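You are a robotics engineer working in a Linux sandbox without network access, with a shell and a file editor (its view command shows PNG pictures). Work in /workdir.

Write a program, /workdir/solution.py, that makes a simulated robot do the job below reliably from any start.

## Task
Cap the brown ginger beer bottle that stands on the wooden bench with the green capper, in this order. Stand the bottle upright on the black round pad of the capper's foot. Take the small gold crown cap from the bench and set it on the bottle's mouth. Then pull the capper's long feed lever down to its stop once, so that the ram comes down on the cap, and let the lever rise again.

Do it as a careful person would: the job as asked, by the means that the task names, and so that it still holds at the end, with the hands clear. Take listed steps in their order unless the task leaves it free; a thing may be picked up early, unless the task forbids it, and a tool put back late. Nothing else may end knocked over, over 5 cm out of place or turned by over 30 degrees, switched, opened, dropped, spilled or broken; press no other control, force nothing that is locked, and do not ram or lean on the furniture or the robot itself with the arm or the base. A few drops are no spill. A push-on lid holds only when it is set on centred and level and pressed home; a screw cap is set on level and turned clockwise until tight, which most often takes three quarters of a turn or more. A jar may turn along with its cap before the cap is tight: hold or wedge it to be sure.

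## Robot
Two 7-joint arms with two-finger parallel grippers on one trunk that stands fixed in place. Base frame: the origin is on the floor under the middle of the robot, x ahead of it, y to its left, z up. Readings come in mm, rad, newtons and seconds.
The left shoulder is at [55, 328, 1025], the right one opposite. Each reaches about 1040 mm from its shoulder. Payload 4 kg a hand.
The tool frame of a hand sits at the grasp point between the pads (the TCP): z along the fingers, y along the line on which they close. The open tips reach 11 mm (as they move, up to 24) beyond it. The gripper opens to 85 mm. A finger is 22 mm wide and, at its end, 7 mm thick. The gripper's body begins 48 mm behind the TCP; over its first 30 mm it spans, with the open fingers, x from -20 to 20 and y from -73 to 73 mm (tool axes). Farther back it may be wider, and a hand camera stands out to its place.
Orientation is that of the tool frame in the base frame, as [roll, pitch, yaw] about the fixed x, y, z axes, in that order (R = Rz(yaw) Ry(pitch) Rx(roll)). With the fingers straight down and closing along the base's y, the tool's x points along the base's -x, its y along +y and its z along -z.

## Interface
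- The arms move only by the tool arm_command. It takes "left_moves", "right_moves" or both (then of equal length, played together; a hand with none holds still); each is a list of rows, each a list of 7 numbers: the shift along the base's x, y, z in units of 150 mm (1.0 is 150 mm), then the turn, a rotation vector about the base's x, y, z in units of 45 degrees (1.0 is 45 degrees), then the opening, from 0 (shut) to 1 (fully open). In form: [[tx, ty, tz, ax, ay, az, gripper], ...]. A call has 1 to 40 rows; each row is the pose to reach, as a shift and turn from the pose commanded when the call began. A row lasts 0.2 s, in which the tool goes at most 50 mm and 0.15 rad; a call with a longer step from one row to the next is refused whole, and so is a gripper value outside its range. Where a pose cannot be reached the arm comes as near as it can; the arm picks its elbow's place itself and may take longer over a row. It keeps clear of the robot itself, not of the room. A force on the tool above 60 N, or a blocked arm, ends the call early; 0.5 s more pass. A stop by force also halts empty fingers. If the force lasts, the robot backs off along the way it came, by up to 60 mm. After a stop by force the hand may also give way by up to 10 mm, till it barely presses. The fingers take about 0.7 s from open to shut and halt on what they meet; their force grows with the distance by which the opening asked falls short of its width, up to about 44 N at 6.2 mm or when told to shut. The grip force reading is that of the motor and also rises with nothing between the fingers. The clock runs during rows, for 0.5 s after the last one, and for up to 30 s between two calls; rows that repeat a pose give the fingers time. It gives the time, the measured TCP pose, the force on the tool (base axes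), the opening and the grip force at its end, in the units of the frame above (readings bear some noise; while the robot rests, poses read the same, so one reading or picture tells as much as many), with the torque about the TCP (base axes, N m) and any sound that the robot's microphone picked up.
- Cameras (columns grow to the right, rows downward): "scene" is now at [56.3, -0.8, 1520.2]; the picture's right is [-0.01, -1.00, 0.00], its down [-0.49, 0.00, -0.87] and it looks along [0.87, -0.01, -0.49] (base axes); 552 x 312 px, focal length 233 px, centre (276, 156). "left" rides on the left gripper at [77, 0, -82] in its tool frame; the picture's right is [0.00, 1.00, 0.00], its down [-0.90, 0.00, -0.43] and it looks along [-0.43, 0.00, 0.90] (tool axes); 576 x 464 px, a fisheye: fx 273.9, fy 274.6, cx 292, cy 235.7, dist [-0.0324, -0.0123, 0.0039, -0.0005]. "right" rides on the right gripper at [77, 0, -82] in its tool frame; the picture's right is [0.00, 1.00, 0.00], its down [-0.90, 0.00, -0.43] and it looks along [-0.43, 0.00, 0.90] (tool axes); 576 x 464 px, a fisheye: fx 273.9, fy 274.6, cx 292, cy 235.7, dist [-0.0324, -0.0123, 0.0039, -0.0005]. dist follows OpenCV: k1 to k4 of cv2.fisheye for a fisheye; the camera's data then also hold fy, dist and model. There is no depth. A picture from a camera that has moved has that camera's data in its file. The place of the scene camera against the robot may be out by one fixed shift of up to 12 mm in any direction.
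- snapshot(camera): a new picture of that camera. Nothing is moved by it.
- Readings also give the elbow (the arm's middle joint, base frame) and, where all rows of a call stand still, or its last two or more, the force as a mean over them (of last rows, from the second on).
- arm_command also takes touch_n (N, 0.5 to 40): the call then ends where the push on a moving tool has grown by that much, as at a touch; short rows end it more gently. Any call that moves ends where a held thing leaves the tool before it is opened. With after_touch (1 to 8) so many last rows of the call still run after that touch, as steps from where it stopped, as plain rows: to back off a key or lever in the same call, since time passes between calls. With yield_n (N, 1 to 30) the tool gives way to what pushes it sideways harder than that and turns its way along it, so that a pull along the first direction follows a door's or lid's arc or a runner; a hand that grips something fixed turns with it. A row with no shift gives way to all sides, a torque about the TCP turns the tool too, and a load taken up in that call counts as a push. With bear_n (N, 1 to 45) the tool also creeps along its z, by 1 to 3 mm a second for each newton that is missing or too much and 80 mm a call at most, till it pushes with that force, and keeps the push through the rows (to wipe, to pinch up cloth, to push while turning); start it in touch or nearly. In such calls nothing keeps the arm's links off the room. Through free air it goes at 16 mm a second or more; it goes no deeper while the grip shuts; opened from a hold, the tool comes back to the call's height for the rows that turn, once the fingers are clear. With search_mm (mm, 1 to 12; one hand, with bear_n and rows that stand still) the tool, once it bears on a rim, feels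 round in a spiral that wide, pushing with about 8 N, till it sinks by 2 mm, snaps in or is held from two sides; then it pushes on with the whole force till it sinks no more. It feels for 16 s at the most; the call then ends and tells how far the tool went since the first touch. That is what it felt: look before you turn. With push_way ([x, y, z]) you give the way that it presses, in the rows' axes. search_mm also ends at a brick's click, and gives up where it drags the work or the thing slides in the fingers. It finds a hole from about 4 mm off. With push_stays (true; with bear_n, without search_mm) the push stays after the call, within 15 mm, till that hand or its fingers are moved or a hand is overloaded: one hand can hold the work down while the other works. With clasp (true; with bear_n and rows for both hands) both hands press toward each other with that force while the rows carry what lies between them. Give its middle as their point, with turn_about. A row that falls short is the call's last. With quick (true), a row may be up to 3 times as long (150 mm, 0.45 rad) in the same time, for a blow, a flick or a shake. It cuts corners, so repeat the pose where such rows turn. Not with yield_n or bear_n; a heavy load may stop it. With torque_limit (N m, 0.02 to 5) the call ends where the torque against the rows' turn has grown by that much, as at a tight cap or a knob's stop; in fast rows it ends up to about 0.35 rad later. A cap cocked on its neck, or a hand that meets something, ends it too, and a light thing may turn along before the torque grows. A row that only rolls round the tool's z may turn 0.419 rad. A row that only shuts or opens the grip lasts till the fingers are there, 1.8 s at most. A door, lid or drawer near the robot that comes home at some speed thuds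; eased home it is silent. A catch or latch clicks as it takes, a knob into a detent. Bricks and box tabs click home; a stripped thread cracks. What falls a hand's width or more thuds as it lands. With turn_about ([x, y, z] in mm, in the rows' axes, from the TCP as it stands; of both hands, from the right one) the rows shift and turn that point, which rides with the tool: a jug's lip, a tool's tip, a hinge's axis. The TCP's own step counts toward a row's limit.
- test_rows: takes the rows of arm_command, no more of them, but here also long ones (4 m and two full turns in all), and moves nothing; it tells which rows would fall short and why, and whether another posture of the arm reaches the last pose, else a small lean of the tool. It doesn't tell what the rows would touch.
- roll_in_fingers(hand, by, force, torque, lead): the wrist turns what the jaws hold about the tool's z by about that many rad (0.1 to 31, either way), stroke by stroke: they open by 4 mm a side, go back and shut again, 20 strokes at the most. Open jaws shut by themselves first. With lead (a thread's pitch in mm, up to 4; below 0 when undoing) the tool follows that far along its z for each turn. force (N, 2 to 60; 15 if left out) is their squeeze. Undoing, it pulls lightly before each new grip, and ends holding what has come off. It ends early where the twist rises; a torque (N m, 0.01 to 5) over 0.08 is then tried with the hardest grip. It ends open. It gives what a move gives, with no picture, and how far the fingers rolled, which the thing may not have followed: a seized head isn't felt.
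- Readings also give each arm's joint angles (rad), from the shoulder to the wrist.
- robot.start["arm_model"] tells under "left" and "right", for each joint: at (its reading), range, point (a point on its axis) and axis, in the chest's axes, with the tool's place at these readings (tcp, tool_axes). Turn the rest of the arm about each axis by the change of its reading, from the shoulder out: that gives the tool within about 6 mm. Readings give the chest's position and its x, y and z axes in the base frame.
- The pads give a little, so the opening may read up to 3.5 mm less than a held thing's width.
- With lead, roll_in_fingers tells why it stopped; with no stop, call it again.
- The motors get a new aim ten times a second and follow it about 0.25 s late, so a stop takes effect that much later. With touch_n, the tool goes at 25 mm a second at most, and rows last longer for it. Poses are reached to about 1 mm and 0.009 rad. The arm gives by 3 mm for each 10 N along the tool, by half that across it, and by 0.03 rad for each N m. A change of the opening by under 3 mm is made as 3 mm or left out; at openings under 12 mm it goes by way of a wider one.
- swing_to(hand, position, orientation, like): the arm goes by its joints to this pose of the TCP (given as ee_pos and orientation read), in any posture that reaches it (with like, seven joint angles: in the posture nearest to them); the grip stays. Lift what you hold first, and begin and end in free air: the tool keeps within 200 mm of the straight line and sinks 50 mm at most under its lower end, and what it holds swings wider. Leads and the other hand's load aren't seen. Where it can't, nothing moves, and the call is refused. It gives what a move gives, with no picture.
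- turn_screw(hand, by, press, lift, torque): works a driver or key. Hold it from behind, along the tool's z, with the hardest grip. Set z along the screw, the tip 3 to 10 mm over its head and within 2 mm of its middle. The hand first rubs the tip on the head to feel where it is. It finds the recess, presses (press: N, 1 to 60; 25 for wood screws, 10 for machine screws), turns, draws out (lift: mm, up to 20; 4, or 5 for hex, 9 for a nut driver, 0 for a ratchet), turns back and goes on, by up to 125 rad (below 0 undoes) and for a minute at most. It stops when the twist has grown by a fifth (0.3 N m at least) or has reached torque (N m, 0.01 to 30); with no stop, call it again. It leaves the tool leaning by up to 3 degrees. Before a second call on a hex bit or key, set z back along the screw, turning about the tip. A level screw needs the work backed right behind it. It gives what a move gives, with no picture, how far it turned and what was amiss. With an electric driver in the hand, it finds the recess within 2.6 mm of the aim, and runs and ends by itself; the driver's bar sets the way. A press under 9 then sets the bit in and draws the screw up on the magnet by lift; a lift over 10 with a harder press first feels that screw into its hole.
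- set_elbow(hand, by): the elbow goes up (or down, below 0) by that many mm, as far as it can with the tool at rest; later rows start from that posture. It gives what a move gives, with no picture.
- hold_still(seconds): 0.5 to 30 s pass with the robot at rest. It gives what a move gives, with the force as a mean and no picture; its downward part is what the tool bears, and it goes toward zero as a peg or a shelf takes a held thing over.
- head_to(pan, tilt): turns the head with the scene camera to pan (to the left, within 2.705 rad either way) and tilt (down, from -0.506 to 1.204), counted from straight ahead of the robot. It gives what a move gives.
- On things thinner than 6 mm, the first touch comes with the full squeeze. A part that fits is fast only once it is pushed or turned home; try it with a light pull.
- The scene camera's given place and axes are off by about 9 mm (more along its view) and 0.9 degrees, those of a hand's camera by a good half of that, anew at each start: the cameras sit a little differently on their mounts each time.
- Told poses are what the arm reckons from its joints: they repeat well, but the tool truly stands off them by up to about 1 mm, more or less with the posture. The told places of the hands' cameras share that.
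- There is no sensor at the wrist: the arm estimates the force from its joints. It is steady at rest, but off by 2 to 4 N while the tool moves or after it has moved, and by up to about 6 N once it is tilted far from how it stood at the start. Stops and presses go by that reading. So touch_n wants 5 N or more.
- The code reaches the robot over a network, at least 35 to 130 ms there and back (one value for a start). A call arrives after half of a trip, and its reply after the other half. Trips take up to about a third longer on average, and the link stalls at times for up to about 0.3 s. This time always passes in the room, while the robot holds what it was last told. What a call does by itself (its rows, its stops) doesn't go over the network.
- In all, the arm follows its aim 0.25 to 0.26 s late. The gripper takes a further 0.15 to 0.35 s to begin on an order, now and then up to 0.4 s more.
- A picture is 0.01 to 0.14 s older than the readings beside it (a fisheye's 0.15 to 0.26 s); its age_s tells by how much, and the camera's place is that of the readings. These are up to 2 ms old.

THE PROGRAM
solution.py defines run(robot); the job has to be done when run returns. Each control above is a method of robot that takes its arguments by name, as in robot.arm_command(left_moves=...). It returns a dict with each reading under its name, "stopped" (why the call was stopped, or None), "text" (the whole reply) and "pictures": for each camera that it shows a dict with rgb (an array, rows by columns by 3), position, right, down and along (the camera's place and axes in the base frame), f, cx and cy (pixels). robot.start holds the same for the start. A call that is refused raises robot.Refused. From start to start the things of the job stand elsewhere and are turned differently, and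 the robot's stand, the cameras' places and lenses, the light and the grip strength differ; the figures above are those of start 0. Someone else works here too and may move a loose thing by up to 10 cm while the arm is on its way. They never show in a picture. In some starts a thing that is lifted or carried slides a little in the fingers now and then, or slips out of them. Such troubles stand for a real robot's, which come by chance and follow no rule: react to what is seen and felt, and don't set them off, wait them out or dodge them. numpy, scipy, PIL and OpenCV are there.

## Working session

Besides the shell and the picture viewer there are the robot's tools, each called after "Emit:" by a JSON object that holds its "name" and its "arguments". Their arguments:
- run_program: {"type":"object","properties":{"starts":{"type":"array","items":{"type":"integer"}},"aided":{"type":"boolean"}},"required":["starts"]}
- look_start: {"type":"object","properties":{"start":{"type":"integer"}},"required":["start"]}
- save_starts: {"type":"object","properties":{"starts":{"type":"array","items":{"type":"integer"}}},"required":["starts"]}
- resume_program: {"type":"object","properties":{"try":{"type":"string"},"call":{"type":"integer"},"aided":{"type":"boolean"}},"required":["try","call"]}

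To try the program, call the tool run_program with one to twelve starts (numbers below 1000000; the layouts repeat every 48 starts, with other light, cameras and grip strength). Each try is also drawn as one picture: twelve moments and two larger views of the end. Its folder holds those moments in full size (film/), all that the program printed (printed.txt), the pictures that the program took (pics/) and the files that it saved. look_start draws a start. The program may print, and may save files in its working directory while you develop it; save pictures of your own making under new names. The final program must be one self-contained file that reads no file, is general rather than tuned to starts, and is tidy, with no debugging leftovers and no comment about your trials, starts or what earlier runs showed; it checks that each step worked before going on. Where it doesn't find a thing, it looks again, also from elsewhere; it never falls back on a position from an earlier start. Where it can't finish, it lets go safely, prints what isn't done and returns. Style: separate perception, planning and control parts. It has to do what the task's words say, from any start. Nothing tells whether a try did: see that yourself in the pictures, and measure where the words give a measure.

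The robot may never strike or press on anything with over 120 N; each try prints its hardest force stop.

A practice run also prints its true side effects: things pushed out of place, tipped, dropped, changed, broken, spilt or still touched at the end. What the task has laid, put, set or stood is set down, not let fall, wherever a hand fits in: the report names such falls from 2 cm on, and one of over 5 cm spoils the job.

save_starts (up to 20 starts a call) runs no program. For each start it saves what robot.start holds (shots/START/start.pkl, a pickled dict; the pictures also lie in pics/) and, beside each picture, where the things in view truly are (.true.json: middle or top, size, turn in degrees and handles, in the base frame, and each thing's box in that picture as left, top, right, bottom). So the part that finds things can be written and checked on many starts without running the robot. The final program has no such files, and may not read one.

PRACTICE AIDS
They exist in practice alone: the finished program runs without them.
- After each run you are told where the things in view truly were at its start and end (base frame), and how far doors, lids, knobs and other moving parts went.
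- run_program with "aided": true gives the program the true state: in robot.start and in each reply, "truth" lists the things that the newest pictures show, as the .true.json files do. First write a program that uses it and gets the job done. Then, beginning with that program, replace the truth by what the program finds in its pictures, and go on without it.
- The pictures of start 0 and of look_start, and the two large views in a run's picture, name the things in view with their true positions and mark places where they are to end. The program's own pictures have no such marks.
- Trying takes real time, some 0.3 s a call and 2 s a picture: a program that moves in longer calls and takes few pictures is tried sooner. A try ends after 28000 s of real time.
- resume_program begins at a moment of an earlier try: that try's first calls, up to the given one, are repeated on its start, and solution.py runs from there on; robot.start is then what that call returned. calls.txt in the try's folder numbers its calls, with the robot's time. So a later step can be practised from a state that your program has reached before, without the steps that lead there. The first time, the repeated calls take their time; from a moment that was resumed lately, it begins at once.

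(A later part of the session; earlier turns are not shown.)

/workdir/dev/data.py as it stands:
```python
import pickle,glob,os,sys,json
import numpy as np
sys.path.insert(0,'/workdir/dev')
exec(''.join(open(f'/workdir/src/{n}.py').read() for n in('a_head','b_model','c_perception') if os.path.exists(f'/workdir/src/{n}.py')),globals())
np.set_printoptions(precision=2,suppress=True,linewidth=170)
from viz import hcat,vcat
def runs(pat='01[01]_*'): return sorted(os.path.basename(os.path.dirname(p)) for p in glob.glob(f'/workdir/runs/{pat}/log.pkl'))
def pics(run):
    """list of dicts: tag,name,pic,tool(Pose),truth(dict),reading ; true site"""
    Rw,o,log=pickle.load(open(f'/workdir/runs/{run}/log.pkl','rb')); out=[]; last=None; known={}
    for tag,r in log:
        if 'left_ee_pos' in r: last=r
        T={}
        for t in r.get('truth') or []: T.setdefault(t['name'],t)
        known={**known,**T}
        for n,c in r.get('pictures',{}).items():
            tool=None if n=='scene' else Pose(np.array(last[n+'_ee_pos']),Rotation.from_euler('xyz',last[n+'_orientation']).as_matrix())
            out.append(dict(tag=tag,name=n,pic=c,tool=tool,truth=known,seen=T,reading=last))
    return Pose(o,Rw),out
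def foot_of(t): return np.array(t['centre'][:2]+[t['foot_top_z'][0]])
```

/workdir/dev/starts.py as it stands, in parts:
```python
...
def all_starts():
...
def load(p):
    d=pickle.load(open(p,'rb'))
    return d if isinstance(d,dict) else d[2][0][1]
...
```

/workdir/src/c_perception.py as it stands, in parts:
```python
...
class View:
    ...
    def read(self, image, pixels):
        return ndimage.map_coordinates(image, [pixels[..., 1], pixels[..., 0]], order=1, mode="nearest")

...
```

```bash
cd /workdir; ls runs | tail -20; ls runs/035_start43 runs/035_start43/pics runs/035_start43/film; cat runs/035_start43/printed.txt; cat runs/035_start43/calls.txt | cut -c1-220
```

```text
033_start1013
033_start1015
033_start1017
033_start1018
033_start1021
033_start1022
033_start1026
033_start1035
034_start36
034_start37
034_start38
034_start39
034_start40
034_start41
035_start42
035_start43
035_start44
035_start45
035_start46
035_start47
runs/035_start43:
calls.txt
film
film.png
pics
printed.txt
solution.py

runs/035_start43/film:
00_0s.png
01_15s.png
02_32s.png
03_43s.png
04_59s.png
05_76s.png
06_89s.png
07_109s.png
08_131s.png
09_148s.png
10_168s.png
11_182s.png

runs/035_start43/pics:
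000_left.json
000_left.png
000_right.json
000_right.png
000_scene.json
000_scene.png
011_right.json
011_right.png
013_right.json
013_right.png
016_right.json
016_right.png
020_right.json
020_right.png
023_right.json
023_right.png
027_right.json
027_right.png
029_right.json
029_right.png
031_right.json
031_right.png
034_right.json
034_right.png
036_right.json
036_right.png
043_right.json
043_right.png
045_right.json
045_right.png
046_scene.json
046_scene.png
053_right.json
053_right.png
055_right.json
055_right.png
057_right.json
057_right.png
066_right.json
066_right.png
071_right.json
071_right.png
073_right.json
073_right.png
076_right.json
076_right.png
084_right.json
084_right.png
110_scene.json
110_scene.png
111_left.json
111_left.png
112_right.json
112_right.png
119_right.json
119_right.png
Done: the bottle stands capped on the pad.
1 2.5 s head_to
2 9.1 s arm_command
3 12.2 s arm_command
4 15.1 s arm_command
5 18.1 s arm_command
6 20.1 s arm_command
7 21.2 s arm_command
8 21.3 s snapshot
9 23.9 s arm_command
10 23.9 s snapshot
11 26.5 s arm_command
12 26.6 s snapshot
13 32.0 s arm_command
14 33.6 s arm_command
15 33.7 s snapshot
16 37.4 s arm_command
17 37.5 s snapshot
18 41.0 s arm_command
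19 43.0 s arm_command
20 43.1 s snapshot
21 44.7 s arm_command
22 44.7 s snapshot
23 45.7 s arm_command
24 45.8 s snapshot
25 52.0 s arm_command
26 52.1 s snapshot
27 56.6 s arm_command
28 56.7 s snapshot
29 58.5 s arm_command
30 60.2 s arm_command
31 62.8 s arm_command
32 64.7 s arm_command
33 64.8 s snapshot
34 67.1 s arm_command
35 67.2 s snapshot
36 67.3 s snapshot
37 70.0 s arm_command
38 76.4 s arm_command
39 81.0 s arm_command
40 83.3 s arm_command
41 83.5 s snapshot
42 85.2 s arm_command
43 85.4 s snapshot
44 87.5 s arm_command
45 87.5 s snapshot
46 88.8 s arm_command
47 90.8 s arm_command
48 92.3 s arm_command
49 93.5 s arm_command
50 94.8 s arm_command
51 96.4 s arm_command
52 96.4 s snapshot
53 97.6 s arm_command
54 102.8 s arm_command
55 105.3 s arm_command
56 105.4 s snapshot
57 107.4 s arm_command
58 107.4 s snapshot
59 109.2 s arm_command
60 109.3 s snapshot
61 111.3 s arm_command
62 114.0 s arm_command
63 116.0 s arm_command
64 117.9 s arm_command
65 119.1 s arm_command
66 121.6 s arm_command
67 121.7 s snapshot
68 130.8 s arm_command
69 132.0 s arm_command
70 135.0 s arm_command
71 137.9 s arm_command
72 140.1 s arm_command
73 142.7 s arm_command
74 144.3 s arm_command
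75 148.4 s arm_command
76 149.8 s arm_command
77 150.9 s arm_command
78 152.1 s arm_command
79 153.3 s arm_command
80 154.4 s arm_command
81 155.6 s arm_command
82 156.7 s arm_command
83 158.0 s arm_command
84 159.2 s arm_command
85 164.3 s arm_command
86 166.5 s arm_command
87 168.2 s arm_command
88 168.3 s snapshot
89 168.4 s snapshot
90 168.5 s snapshot
91 170.7 s arm_command
92 173.7 s arm_command
93 176.6 s arm_command
94 179.6 s arm_command
95 182.2 s arm_command
96 182.3 s snapshot
```

```bash
cd /workdir; wc -l src/*.py solution.py; cmp solution.py dev/cand_034.py && echo same; cat dev/mk.sh
```

```text
   121 src/a_head.py
   196 src/b_model.py
   456 src/c_perception.py
   646 src/d_plan.py
   175 src/e_control.py
   408 src/f_job.py
  2002 solution.py
  4004 total
same
#!/bin/bash
# mk.sh [extra dev files...]
cd /workdir; cat src/*.py > solution.py; for f in "$@"; do cat dev/$f.py >> solution.py; done; python -c "import ast;ast.parse(open('solution.py').read())"
```

View /workdir/runs/035_start43/film.png

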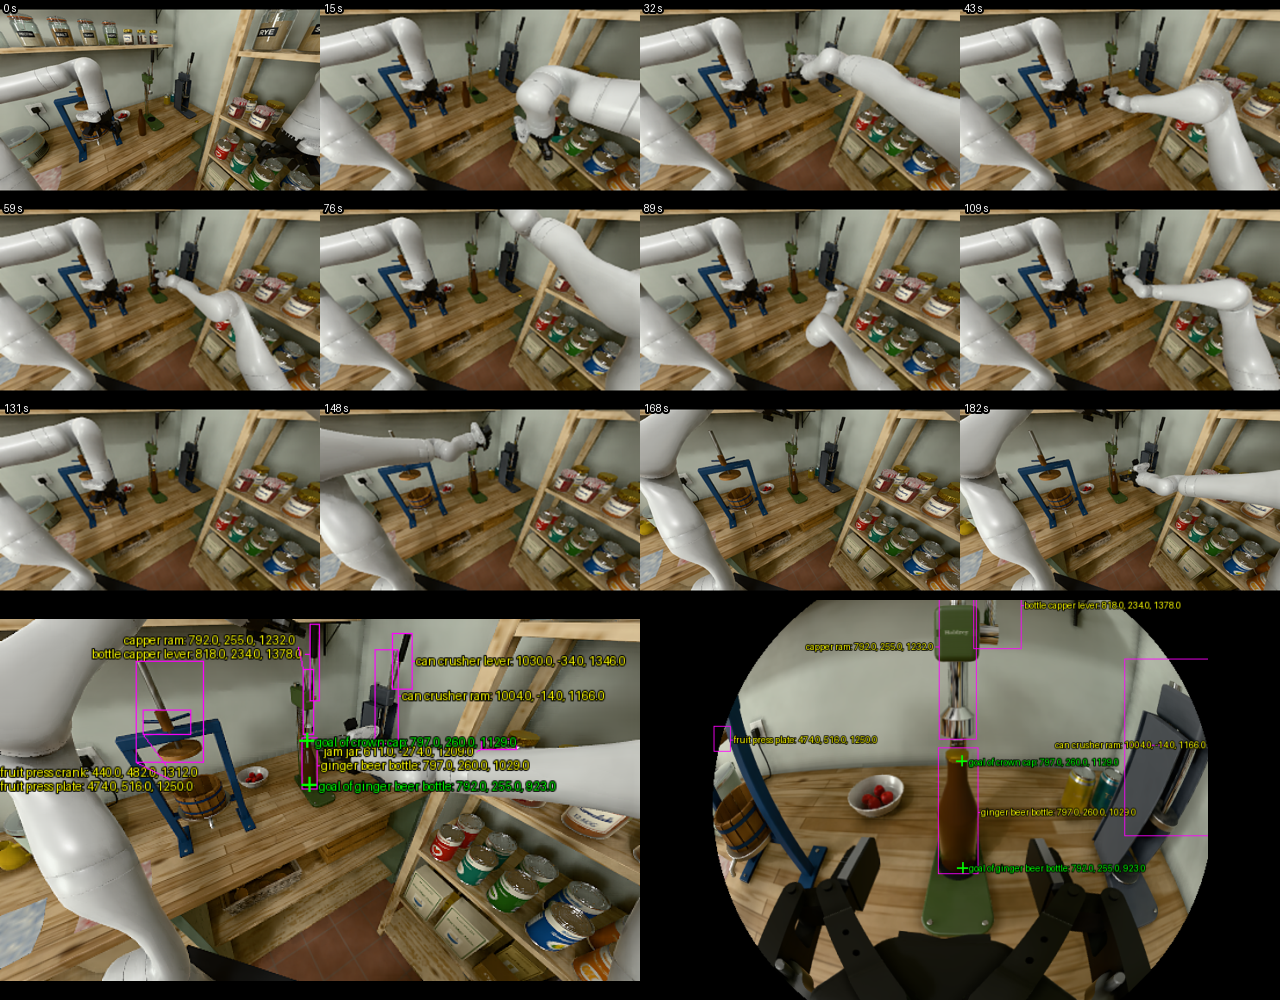

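```bash
cd /workdir; cat src/f_job.py
```

```text
# ======================================================================== the job

SEARCH_POINTS = [(-130, 0), (-130, -200), (-130, 200), (40, -150), (40, 150), (-180, -400), (-200, 420)]
PAD_TOLERANCE = 6.0
CAP_TOLERANCE = 5.0
SLIDE_PRESS = 1.3


class Job:
    """Leads the robot through the steps; one that fails is tried again from what is then seen."""

    SETBACKS = 20
    SETBACKS_ALIKE = 7

    def __init__(self, robot):
        self.start, self.driver = robot.start, Driver(robot)
        chest = Pose(np.array(self.start["chest position"], float), np.array(self.start["chest axes"], float).T)
        arms = {hand: Arm(self.start["arm_model"][hand], chest) for hand in HANDS}
        self.world = World(None, {})
        self.planner = Planner(self.world, arms, self.driver.posture)
        self.mounts, self.blind = {}, set()
        self.hold = self.lever = None
        self.ruled_out = {THE_BOTTLE: [], THE_CAP: []}
        self.detours = {THE_BOTTLE: 0, THE_CAP: 0}
        self.steps = [("find the capper", self.find_site), ("stand the bottle on the pad", self.stand_bottle),
                      ("set the cap on the bottle", self.set_cap), ("pull the lever", self.pull_lever),
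                      ("let the lever rise", self.let_go)]
        self.done = 0

    def run(self):
        setbacks = Counter()
        while self.done < len(self.steps):
            name, step = self.steps[self.done]
            try:
                self.let_go()
                step()
                self.done += 1
            except Exception as setback:
                print(f"Could not {name} yet: {setback}")
                setbacks[str(setback)] += 1
                if sum(setbacks.values()) >= self.SETBACKS or max(setbacks.values()) >= self.SETBACKS_ALIKE:
                    break
        if self.done < len(self.steps):
            with suppress(Setback):
                self.let_go()
            print("Not done: " + "; ".join(name for name, _ in self.steps[self.done:]) + ".")
        else:
            self.inspect()

    # ---------------------------------------------------------------- looking

    def look(self, camera):
        view = View(self.driver.picture(camera), self.mounts.get(camera))
        if camera in HANDS:
            self.driver.aim[camera] = view.tool
        return view

    def outlooks(self):
        """Views to search for the capper: as the cameras stand, then with the head turned, then the hands."""
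        yield [View(picture) for picture in self.start["pictures"].values()]
        for pan in (0.0, 0.8, -0.8, 1.7, -1.7):
            self.driver.turn_head(pan, 0.6)
            yield [self.look("scene")]
        for hand in HANDS:
            for pose in peering_poses(self.planner.arms[hand], np.array(self.start[f"{hand}_joint angles"])):
                self.driver.feel(hand, pose, 10.0, speed=60)
                yield [self.look(camera) for camera in ("scene", hand)]

    def find_site(self):
        for views in self.outlooks():
            site = self.world.site = find_capper(views)
            if site:
                self.notice(views)
                x, y, _ = site.apply([-100, 0, 0])
                self.driver.turn_head(np.arctan2(y, x), 0.7)
                return
        raise Setback("it is nowhere in view")

    def notice(self, views, kinds=(THE_BOTTLE, THE_CAP)):
        """Note where the views show the things, leaving out places that a closer look has ruled out."""
        for kind in kinds:
            places = bench_places(self.world.site, kind.step)
            for wrong in self.ruled_out[kind]:
                places = places[np.linalg.norm(places - wrong, axis=1) > 35]
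            found = spot(kind, views, places)
            if found is not None:
                self.world.places[kind] = found

    def seek(self, kind):
        """Look for a thing that is lost: first from where the cameras are, then from above the bench."""
        if self.world.local(kind) is None:
            self.notice([self.look(camera) for camera in ("scene", *HANDS)], [kind])
        for x, y in SEARCH_POINTS:
            if self.world.local(kind) is None:
                with suppress(Setback):
                    plan = self.reach(self.planner.tasks.view((x, y, BENCH_Z), (45, 65), 380), self.liking())
                    self.notice([self.look(plan.hand)], [kind])
        if self.world.local(kind) is None:
            self.ruled_out[kind].clear()
            raise Setback(f"the {kind.name} is not to be seen")

    def sight(self, kind, view):
        """Take a thing's place from a close view of where it was expected. Returns it, or None."""
        expected = self.world.places[kind]
        found = self.world.places[kind] = spot(kind, [view], bench_places(self.world.site, kind.step))
        if found is None:
            self.ruled_out[kind].append(expected)
        return found

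    def look_closer(self, kind):
        plan = self.reach(self.planner.tasks.view(self.world.local(kind), (45, 65), 280), self.liking())
        self.sight(kind, self.look(plan.hand))

    def sees_capped(self):
        """Look, if need be from closer by, whether the bottle stands on the pad with the cap on it."""
        foot = self.world.places[THE_BOTTLE]
        if any(shows_capped(self.look(camera), foot) for camera in ("scene", *HANDS)):
            return True
        neck = self.world.site.local(foot) + NECK_GRIP_HEIGHT * UP
        plan = self.reach(self.planner.tasks.view(neck, (0, 15), 190), self.liking())
        return shows_capped(self.look(plan.hand), foot)

    def survey(self, hand):
        """Find how a hand's camera sits and where exactly the capper stands."""
        try:
            plan = self.reach(self.planner.tasks.survey(), {hand: 0})
        except Setback:
            self.blind = {hand}
            raise
        views = []
        for pose in plan.sketch.keys.values():
            self.driver.move(hand, pose)
            views.append(self.look(hand))
        bottle = self.world.local(THE_BOTTLE)
        found = calibrate(views, self.world.site, bottle is None or np.linalg.norm(bottle[:2]) > 60)
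        if found is None:
            raise Setback("the capper's foot is not seen clearly")
        self.world.site, self.mounts[hand] = found
        for view in views:
            view.mount = self.mounts[hand]
        self.notice(views, (THE_BOTTLE, THE_CAP)[self.done - 1:])

    # ---------------------------------------------------------------- getting there

    def liking(self):
        return {hand: 6 * (hand in self.mounts) for hand in HANDS if hand not in self.blind}

    def follow(self, hand, trail, leg):
        """Take the arm along a trail. Returns False if it strays so far that the rest isn't safe."""
        arm = self.planner.arms[hand]
        for k in range(1, len(trail), 10):
            if not self.planner.keeps_clear(hand, trail[k:], leg):
                return False
            self.driver.move(hand, *map(arm.pose, trail[k:k + 10]), speed=180)
        return True

    def arrive(self, plan):
        """Go to a plan's first key pose. Returns whether the arm got there with room for the rest."""
        leg = plan.task.legs[0]
        if plan.aside is not None and not self.follow(other_hand(plan.hand), plan.aside, ROAMING):
            return False
        if self.driver.opening[plan.hand] != leg.opening:
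            self.driver.grip(plan.hand, leg.opening)
        return self.follow(plan.hand, plan.trail, leg) and self.planner.allows(plan)

    def reach(self, task, liking):
        for _ in range(6):
            plan = self.planner.choose(task, liking)
            if plan is None:
                break
            if self.arrive(plan):
                return plan
        raise Setback("no free way leads there")

    def come_to(self, kind):
        """Bring an open hand next to a thing. Returns the plan, fitted to where the thing is."""
        doubted, closer_looks = None, 3
        for _ in range(12):
            self.seek(kind)
            plan = self.planner.choose_hold(kind, self.liking(), FAIR_ROOM if self.detours[kind] < 2 else LEAST_ROOM)
            if plan is None:
                if not closer_looks:
                    raise Setback(f"no hand can get at the {kind.name}")
                closer_looks -= 1
                self.blind.clear()
                self.look_closer(kind)
                continue
            hand, expected = plan.hand, self.world.places[kind]
            if hand not in self.mounts:
                self.survey(hand)
                continue
            if not self.arrive(plan):
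                continue
            views = [self.look(hand)]
            found = self.sight(kind, views[0])
            if found is None or np.linalg.norm(found - expected) > 10 or not self.refit(plan, found):
                continue
            self.driver.move(hand, plan.sketch.keys["near"], speed=80)
            views.append(self.look(hand))
            pose, shares = measure(kind, views, Pose(found, np.eye(3)), [4, 4, 1, 0, 0], (14, 7, 3))
            if kind is THE_CAP and shows_flutes(views[1], pose.p) != self.world.cap_is_upturned:
                self.world.cap_is_upturned = not self.world.cap_is_upturned
            elif shares[1] > kind.sure and np.linalg.norm(pose.p - found) < 6:
                self.refit(plan, pose.p)
                return plan
            elif doubted is not None and np.linalg.norm(doubted - found) < 4:
                return plan
            doubted = found
            self.driver.move(hand, plan.sketch.keys["look"], speed=80)
        raise Setback(f"the hand did not get to the {kind.name}")

    def refit(self, plan, place):
        """Shift a plan's key poses to where its thing has been measured. Returns whether they still do."""
        sketch = plan.task.sketch(self.world.site.local(place), plan.sketch.choice)
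        if sketch:
            plan.sketch, plan.place = sketch, place
        return bool(sketch) and self.planner.allows(plan)

    # ---------------------------------------------------------------- handling

    def take(self, kind, plan):
        """Close the hand on the thing."""
        hand, keys = plan.hand, plan.sketch.keys
        try:
            if kind is THE_CAP:
                self.driver.move(hand, keys["grip"].shifted(7 * UP), speed=40)
                if self.driver.lower(hand, keys["grip"]) > 4:
                    raise Setback("a finger met something above the bench")
                self.driver.move(hand, self.driver.aim[hand].shifted(1.3 * UP))
            elif self.driver.feel(hand, keys["grip"], 9.0, speed=25):
                raise Setback("the hand met something short of the bottle")
            width = self.driver.grip(hand, 0.0)
            if abs(width - plan.task.width) > 4.5:
                raise Setback(f"the fingers closed to {width:.0f} mm, not on the {kind.name}")
        except Setback:
            self.driver.grip(hand, plan.task.legs[0].opening)
            self.driver.move(hand, keys["near"], keys["look"], speed=80)
            raise
        self.hold = Hold(self.driver, kind, plan)
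        return self.hold

    def watch(self, hold):
        view = self.look(hold.hand)
        hold.watch(view)
        return view

    def carry_bottle(self, hold, name):
        """Take the bottle slowly to a key pose. Should it sink in the fingers and drag, the hand feels it and stops."""
        for _ in range(5):
            touched = self.driver.feel(hold.hand, hold.key(name), speed=25)
            self.watch(hold)
            if not touched:
                hold.passed.append(name)
                return
        raise Setback("something is in the bottle's way")

    def open_hand(self, place):
        """Let go of what is held, which then is at this place (None if that isn't known)."""
        hold, self.hold = self.hold, None
        self.world.places[hold.kind] = place
        self.driver.grip(hold.hand, hold.plan.task.legs[0].opening)

    def put_back(self, hold):
        """Set a held thing down on the bench: the cap where it lay, the bottle at the nearest level place."""
        site, way = self.world.site, hold.way_back()
        if hold.kind is THE_BOTTLE:
            level = [stands_level(site.local(pose.apply(hold.seen.p)), self.world.local(THE_CAP)) for pose in way]
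            way = way[:(level + [True]).index(True) + 1]
        with suppress(Setback):
            self.driver.move(hold.hand, *(pose.shifted(4 * UP) for pose in way), speed=50)
        pose = self.driver.aim[hold.hand]
        x, y, z = pose.apply(hold.seen.p)
        self.driver.lower(hold.hand, pose.shifted((hold.plan.place[2] - z) * UP))
        return np.array([x, y, hold.plan.place[2]])

    def let_go(self):
        """Free the hands safely of whatever they still hold."""
        if self.lever:
            self.lever.release()
            self.lever = None
        if hold := self.hold:
            self.open_hand(self.put_back(hold) if hold.holds() else None)
            ways = ways_out(hold.kind, self.driver.aim[hold.hand])
            self.driver.move(hold.hand, *self.planner.roomiest(hold.hand, ways), speed=60)

    def shift_bottle(self, plan):
        hold = self.take(THE_BOTTLE, plan)
        hold.carry("lifted", "over")
        self.driver.lower(plan.hand, hold.key("down"))
        self.open_hand(hold.key("down").apply(hold.seen.p))
        self.driver.move(plan.hand, hold.key("clear"), speed=80)

    def slide_cap(self, plan):
        hand, keys = plan.hand, plan.sketch.keys
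        self.driver.grip(hand, 0.0)
        depth = (self.driver.lower(hand, keys["grip"]) - SLIDE_PRESS) * UP
        self.driver.move(hand, keys["grip"].shifted(depth), keys["down"].shifted(depth), speed=35)
        self.world.places[THE_CAP] = plan.place + keys["down"].p - keys["grip"].p
        self.driver.move(hand, keys["clear"], speed=80)

    def flip_cap(self, plan):
        hold = self.take(THE_CAP, plan)
        hold.carry("lifted", "drawn", "raised", "on edge", "rolled")
        self.driver.move(plan.hand, hold.key("down").shifted(10 * UP), speed=60)
        self.driver.lower(plan.hand, hold.key("down"))
        self.driver.move(plan.hand, self.driver.aim[plan.hand].shifted(1.3 * UP))
        self.open_hand(hold.key("down").apply(hold.seen.p) * [1, 1, 0] + BENCH_Z * UP)
        self.world.cap_is_upturned = False
        self.driver.move(plan.hand, hold.key("clear"), speed=80)

    def fetch(self, kind):
        """Take hold of a thing for its step, once it lies the right way up at a place with room for the hand."""
        detours = {"shift": self.shift_bottle, "slide": self.slide_cap, "flip": self.flip_cap}
        for _ in range(5):
            plan = self.come_to(kind)
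            if plan.task.detour is None:
                return self.take(kind, plan)
            self.detours[kind] += plan.task.detour != "flip"
            detours[plan.task.detour](plan)
        raise Setback(f"the {kind.name} does not come to lie ready")

    # ---------------------------------------------------------------- the steps

    def stand_bottle(self):
        hold = self.fetch(THE_BOTTLE)
        hand, pad = hold.hand, self.world.site.apply(PAD_Z * UP)
        self.watch(hold)
        hold.carry("lifted", speed=60)
        self.watch(hold)
        for name in ("drawn", "before", "over"):
            self.carry_bottle(hold, name)
        self.driver.lower(hand, hold.key("down"))
        self.open_hand(pad)
        views = []
        for name in ("out", "clear"):
            self.driver.move(hand, hold.keys[name], speed=80)
            views.append(self.look(hand))
        pose, shares = measure(THE_BOTTLE, views, Pose(pad, np.eye(3)), [6, 6, 2, 0, 0], (14, 7, 3))
        self.world.places[THE_BOTTLE] = pose.p if shares[1] > 0.4 else None
        if shares[1] <= 0.4 or np.linalg.norm((pose.p - pad)[:2]) > PAD_TOLERANCE:
            raise Setback("it does not stand in the middle of the pad")

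    def set_cap(self):
        self.notice([self.look("scene")], [THE_CAP])
        hold = self.fetch(THE_CAP)
        hold.carry("lifted", speed=60)
        self.watch(hold)
        hold.carry("drawn", "below")
        for retakes_left in (2, 1, 0):
            seat = self.seat_cap(hold)
            self.open_hand(None)
            self.driver.move(hold.hand, hold.keys["clear"], speed=60)
            cap, (share,) = measure(THE_CAP, [self.look(hold.hand)], Pose(seat, np.eye(3)), [3, 3, 3, 0.1, 0.1])
            if share < THE_CAP.sure:
                break
            if np.linalg.norm(cap.p - seat) < CAP_TOLERANCE and cap.R[2, 2] > np.cos(0.2):
                return
            if retakes_left:
                self.take_off_mouth(hold, cap.p - seat)
        if not self.sees_capped():
            raise Setback("it does not sit on the mouth")

    def seat_cap(self, hold):
        """Bring the held cap up to the bottle and down onto its mouth. Returns where it then is to be."""
        views, pad = [], self.world.site.apply(PAD_Z * UP)
        for name in ("abreast", "facing"):
            hold.carry(name)
            views.append(self.watch(hold))
        bottle, shares = measure(THE_BOTTLE, views, Pose(self.world.places[THE_BOTTLE], np.eye(3)), [4, 4, 2, 0, 0])
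        if max(shares) < 0.35 or np.linalg.norm(bottle.p - pad) > PAD_TOLERANCE + 4:
            self.world.places[THE_BOTTLE], self.done = None, 1
            raise Setback("the bottle is no longer on the pad")
        seat = bottle.p + (BOTTLE_HEIGHT - CAP_DEPTH) * UP
        shift = seat - hold.keys["down"].apply(hold.planned.p)
        for name in ("entry", "under bell", "down", "clear"):
            hold.keys[name] = hold.keys[name].shifted(shift * [1, 1, name == "down"])
        hold.carry("entry", speed=60)
        self.watch(hold)
        hold.carry("under bell", speed=35)
        self.driver.move(hold.hand, hold.key("down").shifted(4 * UP), speed=60)
        if not -4 < self.driver.lower(hold.hand, hold.key("down")) < 8 or not hold.holds():
            raise Setback("it did not come to rest on the mouth")
        return seat

    def take_off_mouth(self, hold, offset):
        """Take a cap that lies askew on the mouth, by this offset, back into the hand that set it."""
        hold.seen, hold.passed = hold.planned, hold.passed[:hold.passed.index("below") + 1]
        self.driver.move(hold.hand, hold.key("down").shifted(offset), speed=40)
        self.driver.grip(hold.hand, 0.0)
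        self.hold = hold
        self.driver.move(hold.hand, *map(hold.key, ("under bell", "entry", "facing")), speed=35)

    def pull_lever(self):
        plan = self.reach(self.planner.tasks.lever(), {hand: 4 * (hand in self.mounts) for hand in HANDS})
        self.lever = LeverHand(self.driver, self.world.site, plan)
        self.lever.take()
        self.lever.pull()

    def inspect(self):
        with suppress(Setback):
            if self.sees_capped():
                print("Done: the bottle stands capped on the pad.")
                return
        print("All steps were taken, but the capped bottle is not to be seen on the pad.")


def run(robot):
    Job(robot).run()
```

```bash
cd /workdir; cat > dev/zoom_end.py <<'EOF'
import sys, json, glob, os, numpy as np, cv2
def proj(cam, P):
    d=np.array(P,float)-np.array(cam['position'])
    x,y,z=d@np.array(cam['right']),d@np.array(cam['down']),d@np.array(cam['along'])
    if cam.get('model') and 'fish' in str(cam.get('model')):
        r=np.hypot(x,y); th=np.arctan2(r,z); k=cam['dist']
        td=th*(1+k[0]*th**2+k[1]*th**4+k[2]*th**6+k[3]*th**8)
        return cam['cx']+cam['f']*td*x/r, cam['cy']+cam['fy']*td*y/r, np.linalg.norm(d), z
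    return cam['cx']+cam['f']*x/z, cam['cy']+cam['f']*y/z, np.linalg.norm(d), z
if __name__=='__main__':
    print(open(sorted(glob.glob('runs/035_start43/pics/*.json'))[-1]).read())
EOF
python dev/zoom_end.py; cat dev/starts.py | head -40; ls shots | head -60; for r in runs/03[45]_start*; do echo $r $(ls $r/pics/*.png | tail -4 | xargs -n1 basename); done
```

```text
{"position": [626.4, 89.6, 1268.1], "right": [0.7037, -0.7105, 0.001], "down": [-0.4579, -0.4546, -0.7639], "along": [0.5432, 0.5371, -0.6453], "f": 273.9, "cx": 292.0, "cy": 235.7, "fy": 274.6, "dist": [-0.0324, -0.0123, 0.0039, -0.0005], "model": "fisheye", "age_s": 0.194}
from data import *
def all_starts():
    out={}
    for d in glob.glob('/workdir/shots/*'):
        n=int(os.path.basename(d)); K={}
        for f in glob.glob(d+'/pics/*.true.json'):
            j=json.load(open(f))
            for t in j['things'] if isinstance(j,dict) else j: K.setdefault(t['name'],t)
        out[n]=(d+'/start.pkl',K)
    lay={}
    for n,(p,K) in out.items():
        for k,t in K.items(): lay.setdefault(n%48,{}).setdefault(k,t)
    for p in glob.glob('/workdir/runs/*/log.pkl'):
        n=int(p.split('start')[1].split('/')[0].split('_')[0])
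        if n not in out: out[n]=(p,None)
    return {n:(p,lay[n%48]) for n,(p,_) in sorted(out.items())}
def load(p):
    d=pickle.load(open(p,'rb'))
    return d if isinstance(d,dict) else d[2][0][1]
def true_site(K):
    f=K['bottle capper foot']; return site_at(*f['top'][:2],np.radians(f['yaw']+90))
0
1
10
11
12
13
14
15
16
17
18
19
2
20
21
22
23
24
241
242
243
25
251
252
253
26
261
27
28
289
29
299
3
30
300
301
309
31
32
33
34
347
35
395
4
443
480
481
482
483
484
485
486
487
488
489
490
491
492
493
runs/034_start36 098_left.png 100_left.png 109_left.png 130_scene.png
runs/034_start37 078_right.png 081_right.png 089_right.png 115_scene.png
runs/034_start38 072_right.png 075_right.png 085_right.png 112_scene.png
runs/034_start39 074_right.png 076_right.png 086_right.png 111_scene.png
runs/034_start40 081_right.png 084_right.png 092_right.png 119_scene.png
runs/034_start41 085_left.png 111_scene.png 112_left.png 113_right.png
runs/035_start42 112_scene.png 113_left.png 114_right.png 118_right.png
runs/035_start43 110_scene.png 111_left.png 112_right.png 119_right.png
runs/035_start44 070_right.png 072_right.png 081_right.png 110_scene.png
runs/035_start45 083_right.png 085_right.png 093_right.png 115_scene.png
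runs/035_start46 076_right.png 078_right.png 087_right.png 113_scene.png
runs/035_start47 078_right.png 081_right.png 089_right.png 114_scene.png
```

```bash
cd /workdir; cat > dev/zoom_end2.py <<'EOF'
import sys, json, glob, os, numpy as np, cv2
sys.path.insert(0,'/workdir/dev')
from zoom_end import proj
from starts import all_starts
S=all_starts()
lay={n%48:K for n,(p,K) in S.items()}
def crop(path, P, half=45, size=240):
    cam=json.load(open(path[:-4]+'.json')); im=cv2.imread(path)
    u,v,d,z=proj(cam,P)
    h=half*cam['f']/(d if cam.get('model') else z)
    s=size/(2*h)
    M=np.array([[s,0,size/2-s*u],[0,s,size/2-s*v]])
    out=cv2.warpAffine(im,M,(size,size),flags=cv2.INTER_CUBIC)
    out=np.clip(255*(out/255.)**0.75,0,255).astype(np.uint8)
    cv2.putText(out,path.split('/')[1][4:]+' '+os.path.basename(path)[:-4],(2,12),0,0.42,(0,255,255),1)
    return out
if __name__=='__main__':
    rows=[]
    for r in sys.argv[2:]:
        n=int(r.split('start')[1]); f=lay[n%48]['bottle capper foot']
        P=[*f['top'][:2],1135]
        pics=sorted(glob.glob(r+'/pics/*.png'))
        rows.append(np.hstack([crop(p,P) for p in pics[-5:]]))
    cv2.imwrite(sys.argv[1],np.vstack(rows))
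EOF
python dev/zoom_end2.py /tmp/z1.png runs/034_start36 runs/034_start37 runs/034_start38 runs/034_start39; python dev/zoom_end2.py /tmp/z2.png runs/034_start40 runs/034_start41 runs/035_start42 runs/035_start43;  python dev/zoom_end2.py /tmp/z3.png runs/035_start4[4-7]
```

```text
Traceback (most recent call last):
  File "/workdir/dev/zoom_end2.py", line 20, in <module>
    n=int(r.split('start')[1]); f=lay[n%48]['bottle capper foot']
                                  ~~~^^^^^^
KeyError: 36
Traceback (most recent call last):
  File "/workdir/dev/zoom_end2.py", line 20, in <module>
    n=int(r.split('start')[1]); f=lay[n%48]['bottle capper foot']
                                  ~~~^^^^^^
KeyError: 40
Traceback (most recent call last):
  File "/workdir/dev/zoom_end2.py", line 20, in <module>
    n=int(r.split('start')[1]); f=lay[n%48]['bottle capper foot']
                                  ~~~^^^^^^
KeyError: 44
```

View /tmp/z2.png

```text
The path /tmp/z2.png does not exist. Please provide a valid path.
```

Emit:
{"name": "save_starts", "arguments": {"starts": [36,37,38,39,40,41,42,43,44,45,46,47]}}

```text
shots/36: start.pkl, pics/000_scene.true.json, pics/000_right.true.json, pics/000_left.true.json
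shots/37: start.pkl, pics/000_scene.true.json, pics/000_right.true.json, pics/000_left.true.json
shots/38: start.pkl, pics/000_scene.true.json, pics/000_right.true.json, pics/000_left.true.json
shots/39: start.pkl, pics/000_scene.true.json, pics/000_right.true.json, pics/000_left.true.json
shots/40: start.pkl, pics/000_scene.true.json, pics/000_right.true.json, pics/000_left.true.json
shots/41: start.pkl, pics/000_scene.true.json, pics/000_right.true.json, pics/000_left.true.json
shots/42: start.pkl, pics/000_scene.true.json, pics/000_right.true.json, pics/000_left.true.json
shots/43: start.pkl, pics/000_scene.true.json, pics/000_right.true.json, pics/000_left.true.json
shots/44: start.pkl, pics/000_scene.true.json, pics/000_right.true.json, pics/000_left.true.json
shots/45: start.pkl, pics/000_scene.true.json, pics/000_right.true.json, pics/000_left.true.json
shots/46: start.pkl, pics/000_scene.true.json, pics/000_right.true.json, pics/000_left.true.json
shots/47: start.pkl, pics/000_scene.true.json, pics/000_right.true.json, pics/000_left.true.json
```

```bash
cd /workdir; python dev/zoom_end2.py /tmp/z1.png runs/034_start36 runs/034_start37 runs/034_start38 runs/034_start39; python dev/zoom_end2.py /tmp/z2.png runs/034_start40 runs/034_start41 runs/035_start42 runs/035_start43;  python dev/zoom_end2.py /tmp/z3.png runs/035_start4[4-7]; cat shots/43/pics/000_scene.true.json | head -c 3000
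```

```text
{"time_s": 0.0, "things": [{"name": "ginger beer bottle", "centre": [631.0, 276.0, 1011.0], "size": [60.0, 60.0, 212.0], "yaw": 109.0, "tilt": 0, "foot_top_z": [905.0, 1117.0], "box": [237, 171, 253, 218]}, {"name": "bottle capper foot", "top": [792.0, 255.0, 923.0], "size": [68.0, 68.0], "yaw": -45.0}, {"name": "left ginger beer bottle's neck", "top": [631.0, 276.0, 1111.0], "size": [36.0, 36.0], "yaw": 109.0}, {"name": "bottle capper lever", "centre": [818.0, 234.0, 1378.0], "handles": [[812.0, 228.0, 1435.0]], "moves": "turns", "axis": [0.71, -0.71, 0.0], "pivot": [828.0, 244.0, 1277.0], "now": -0.0, "shut_open": [0.0, 85.0], "box": [260, 68, 267, 121]}, {"name": "jam jar", "centre": [468.0, -421.0, 1209.0], "size": [72.0, 72.0, 98.0], "yaw": -143.0, "tilt": 0, "foot_top_z": [1160.0, 1258.0]}, {"name": "jam jar", "centre": [392.0, -492.0, 1209.0], "size": [72.0, 72.0, 98.0], "yaw": -179.0, "tilt": 0, "foot_top_z": [1160.0, 1258.0]}, {"name": "jam jar", "centre": [540.0, -344.0, 1209.0], "size": [72.0, 72.0, 98.0], "yaw": -159.0, "tilt": 0, "foot_top_z": [1160.0, 1258.0], "box": [427, 165, 475, 210]}, {"name": "fruit press plate", "centre": [474.0, 516.0, 1250.0], "moves": "slides", "axis": [0.0, 0.0, -1.0], "now": 0.0, "shut_open": [0.0, 172.0], "box": [128, 122, 153, 175]}, {"name": "jam jar", "centre": [537.0, -494.0, 1209.0], "size": [72.0, 72.0, 98.0], "yaw": -113.0, "tilt": 0, "foot_top_z": [1160.0, 1258.0]}, {"name": "fruit press crank", "centre": [440.0, 482.0, 1312.0], "handles": [[421.0, 463.0, 1324.0]], "moves": "turns", "axis": [0.0, 0.0, -1.0], "pivot": [474.0, 516.0, 1280.0], "now": 0.0, "shut_open": [0.0, 360.0], "box": [119, 133, 145, 152]}, {"name": "jam jar", "centre": [611.0, -274.0, 1209.0], "size": [72.0, 72.0, 98.0], "yaw": -179.0, "tilt":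 0, "foot_top_z": [1160.0, 1258.0], "box": [392, 151, 428, 189]}, {"name": "jam jar", "centre": [610.0, -424.0, 1209.0], "size": [72.0, 72.0, 98.0], "yaw": -118.0, "tilt": 0, "foot_top_z": [1160.0, 1258.0], "box": [456, 156, 492, 197]}, {"name": "food tin", "centre": [470.0, -419.0, 895.0], "size": [74.0, 74.0, 110.0], "yaw": 180.0, "tilt": 0, "foot_top_z": [840.0, 950.0], "box": [427, 266, 475, 312]}, {"name": "food tin", "centre": [393.0, -491.0, 895.0], "size": [74.0, 74.0, 110.0], "yaw": -89.0, "tilt": 0, "foot_top_z": [840.0, 950.0], "box": [481, 300, 520, 312]}, {"name": "food tin", "centre": [537.0, -347.0, 895.0], "size": [74.0, 74.0, 110.0], "yaw": -180.0, "tilt": 0, "foot_top_z": [840.0, 950.0], "box": [395, 243, 433, 285]}, {"name": "jam jar", "centre": [680.0, -351.0, 1209.0], "size": [72.0, 72.0, 98.0], "yaw": -85.0, "tilt": 0, "foot_top_z": [1160.0, 1258.0], "box": [418, 144, 445, 180]}]}
```

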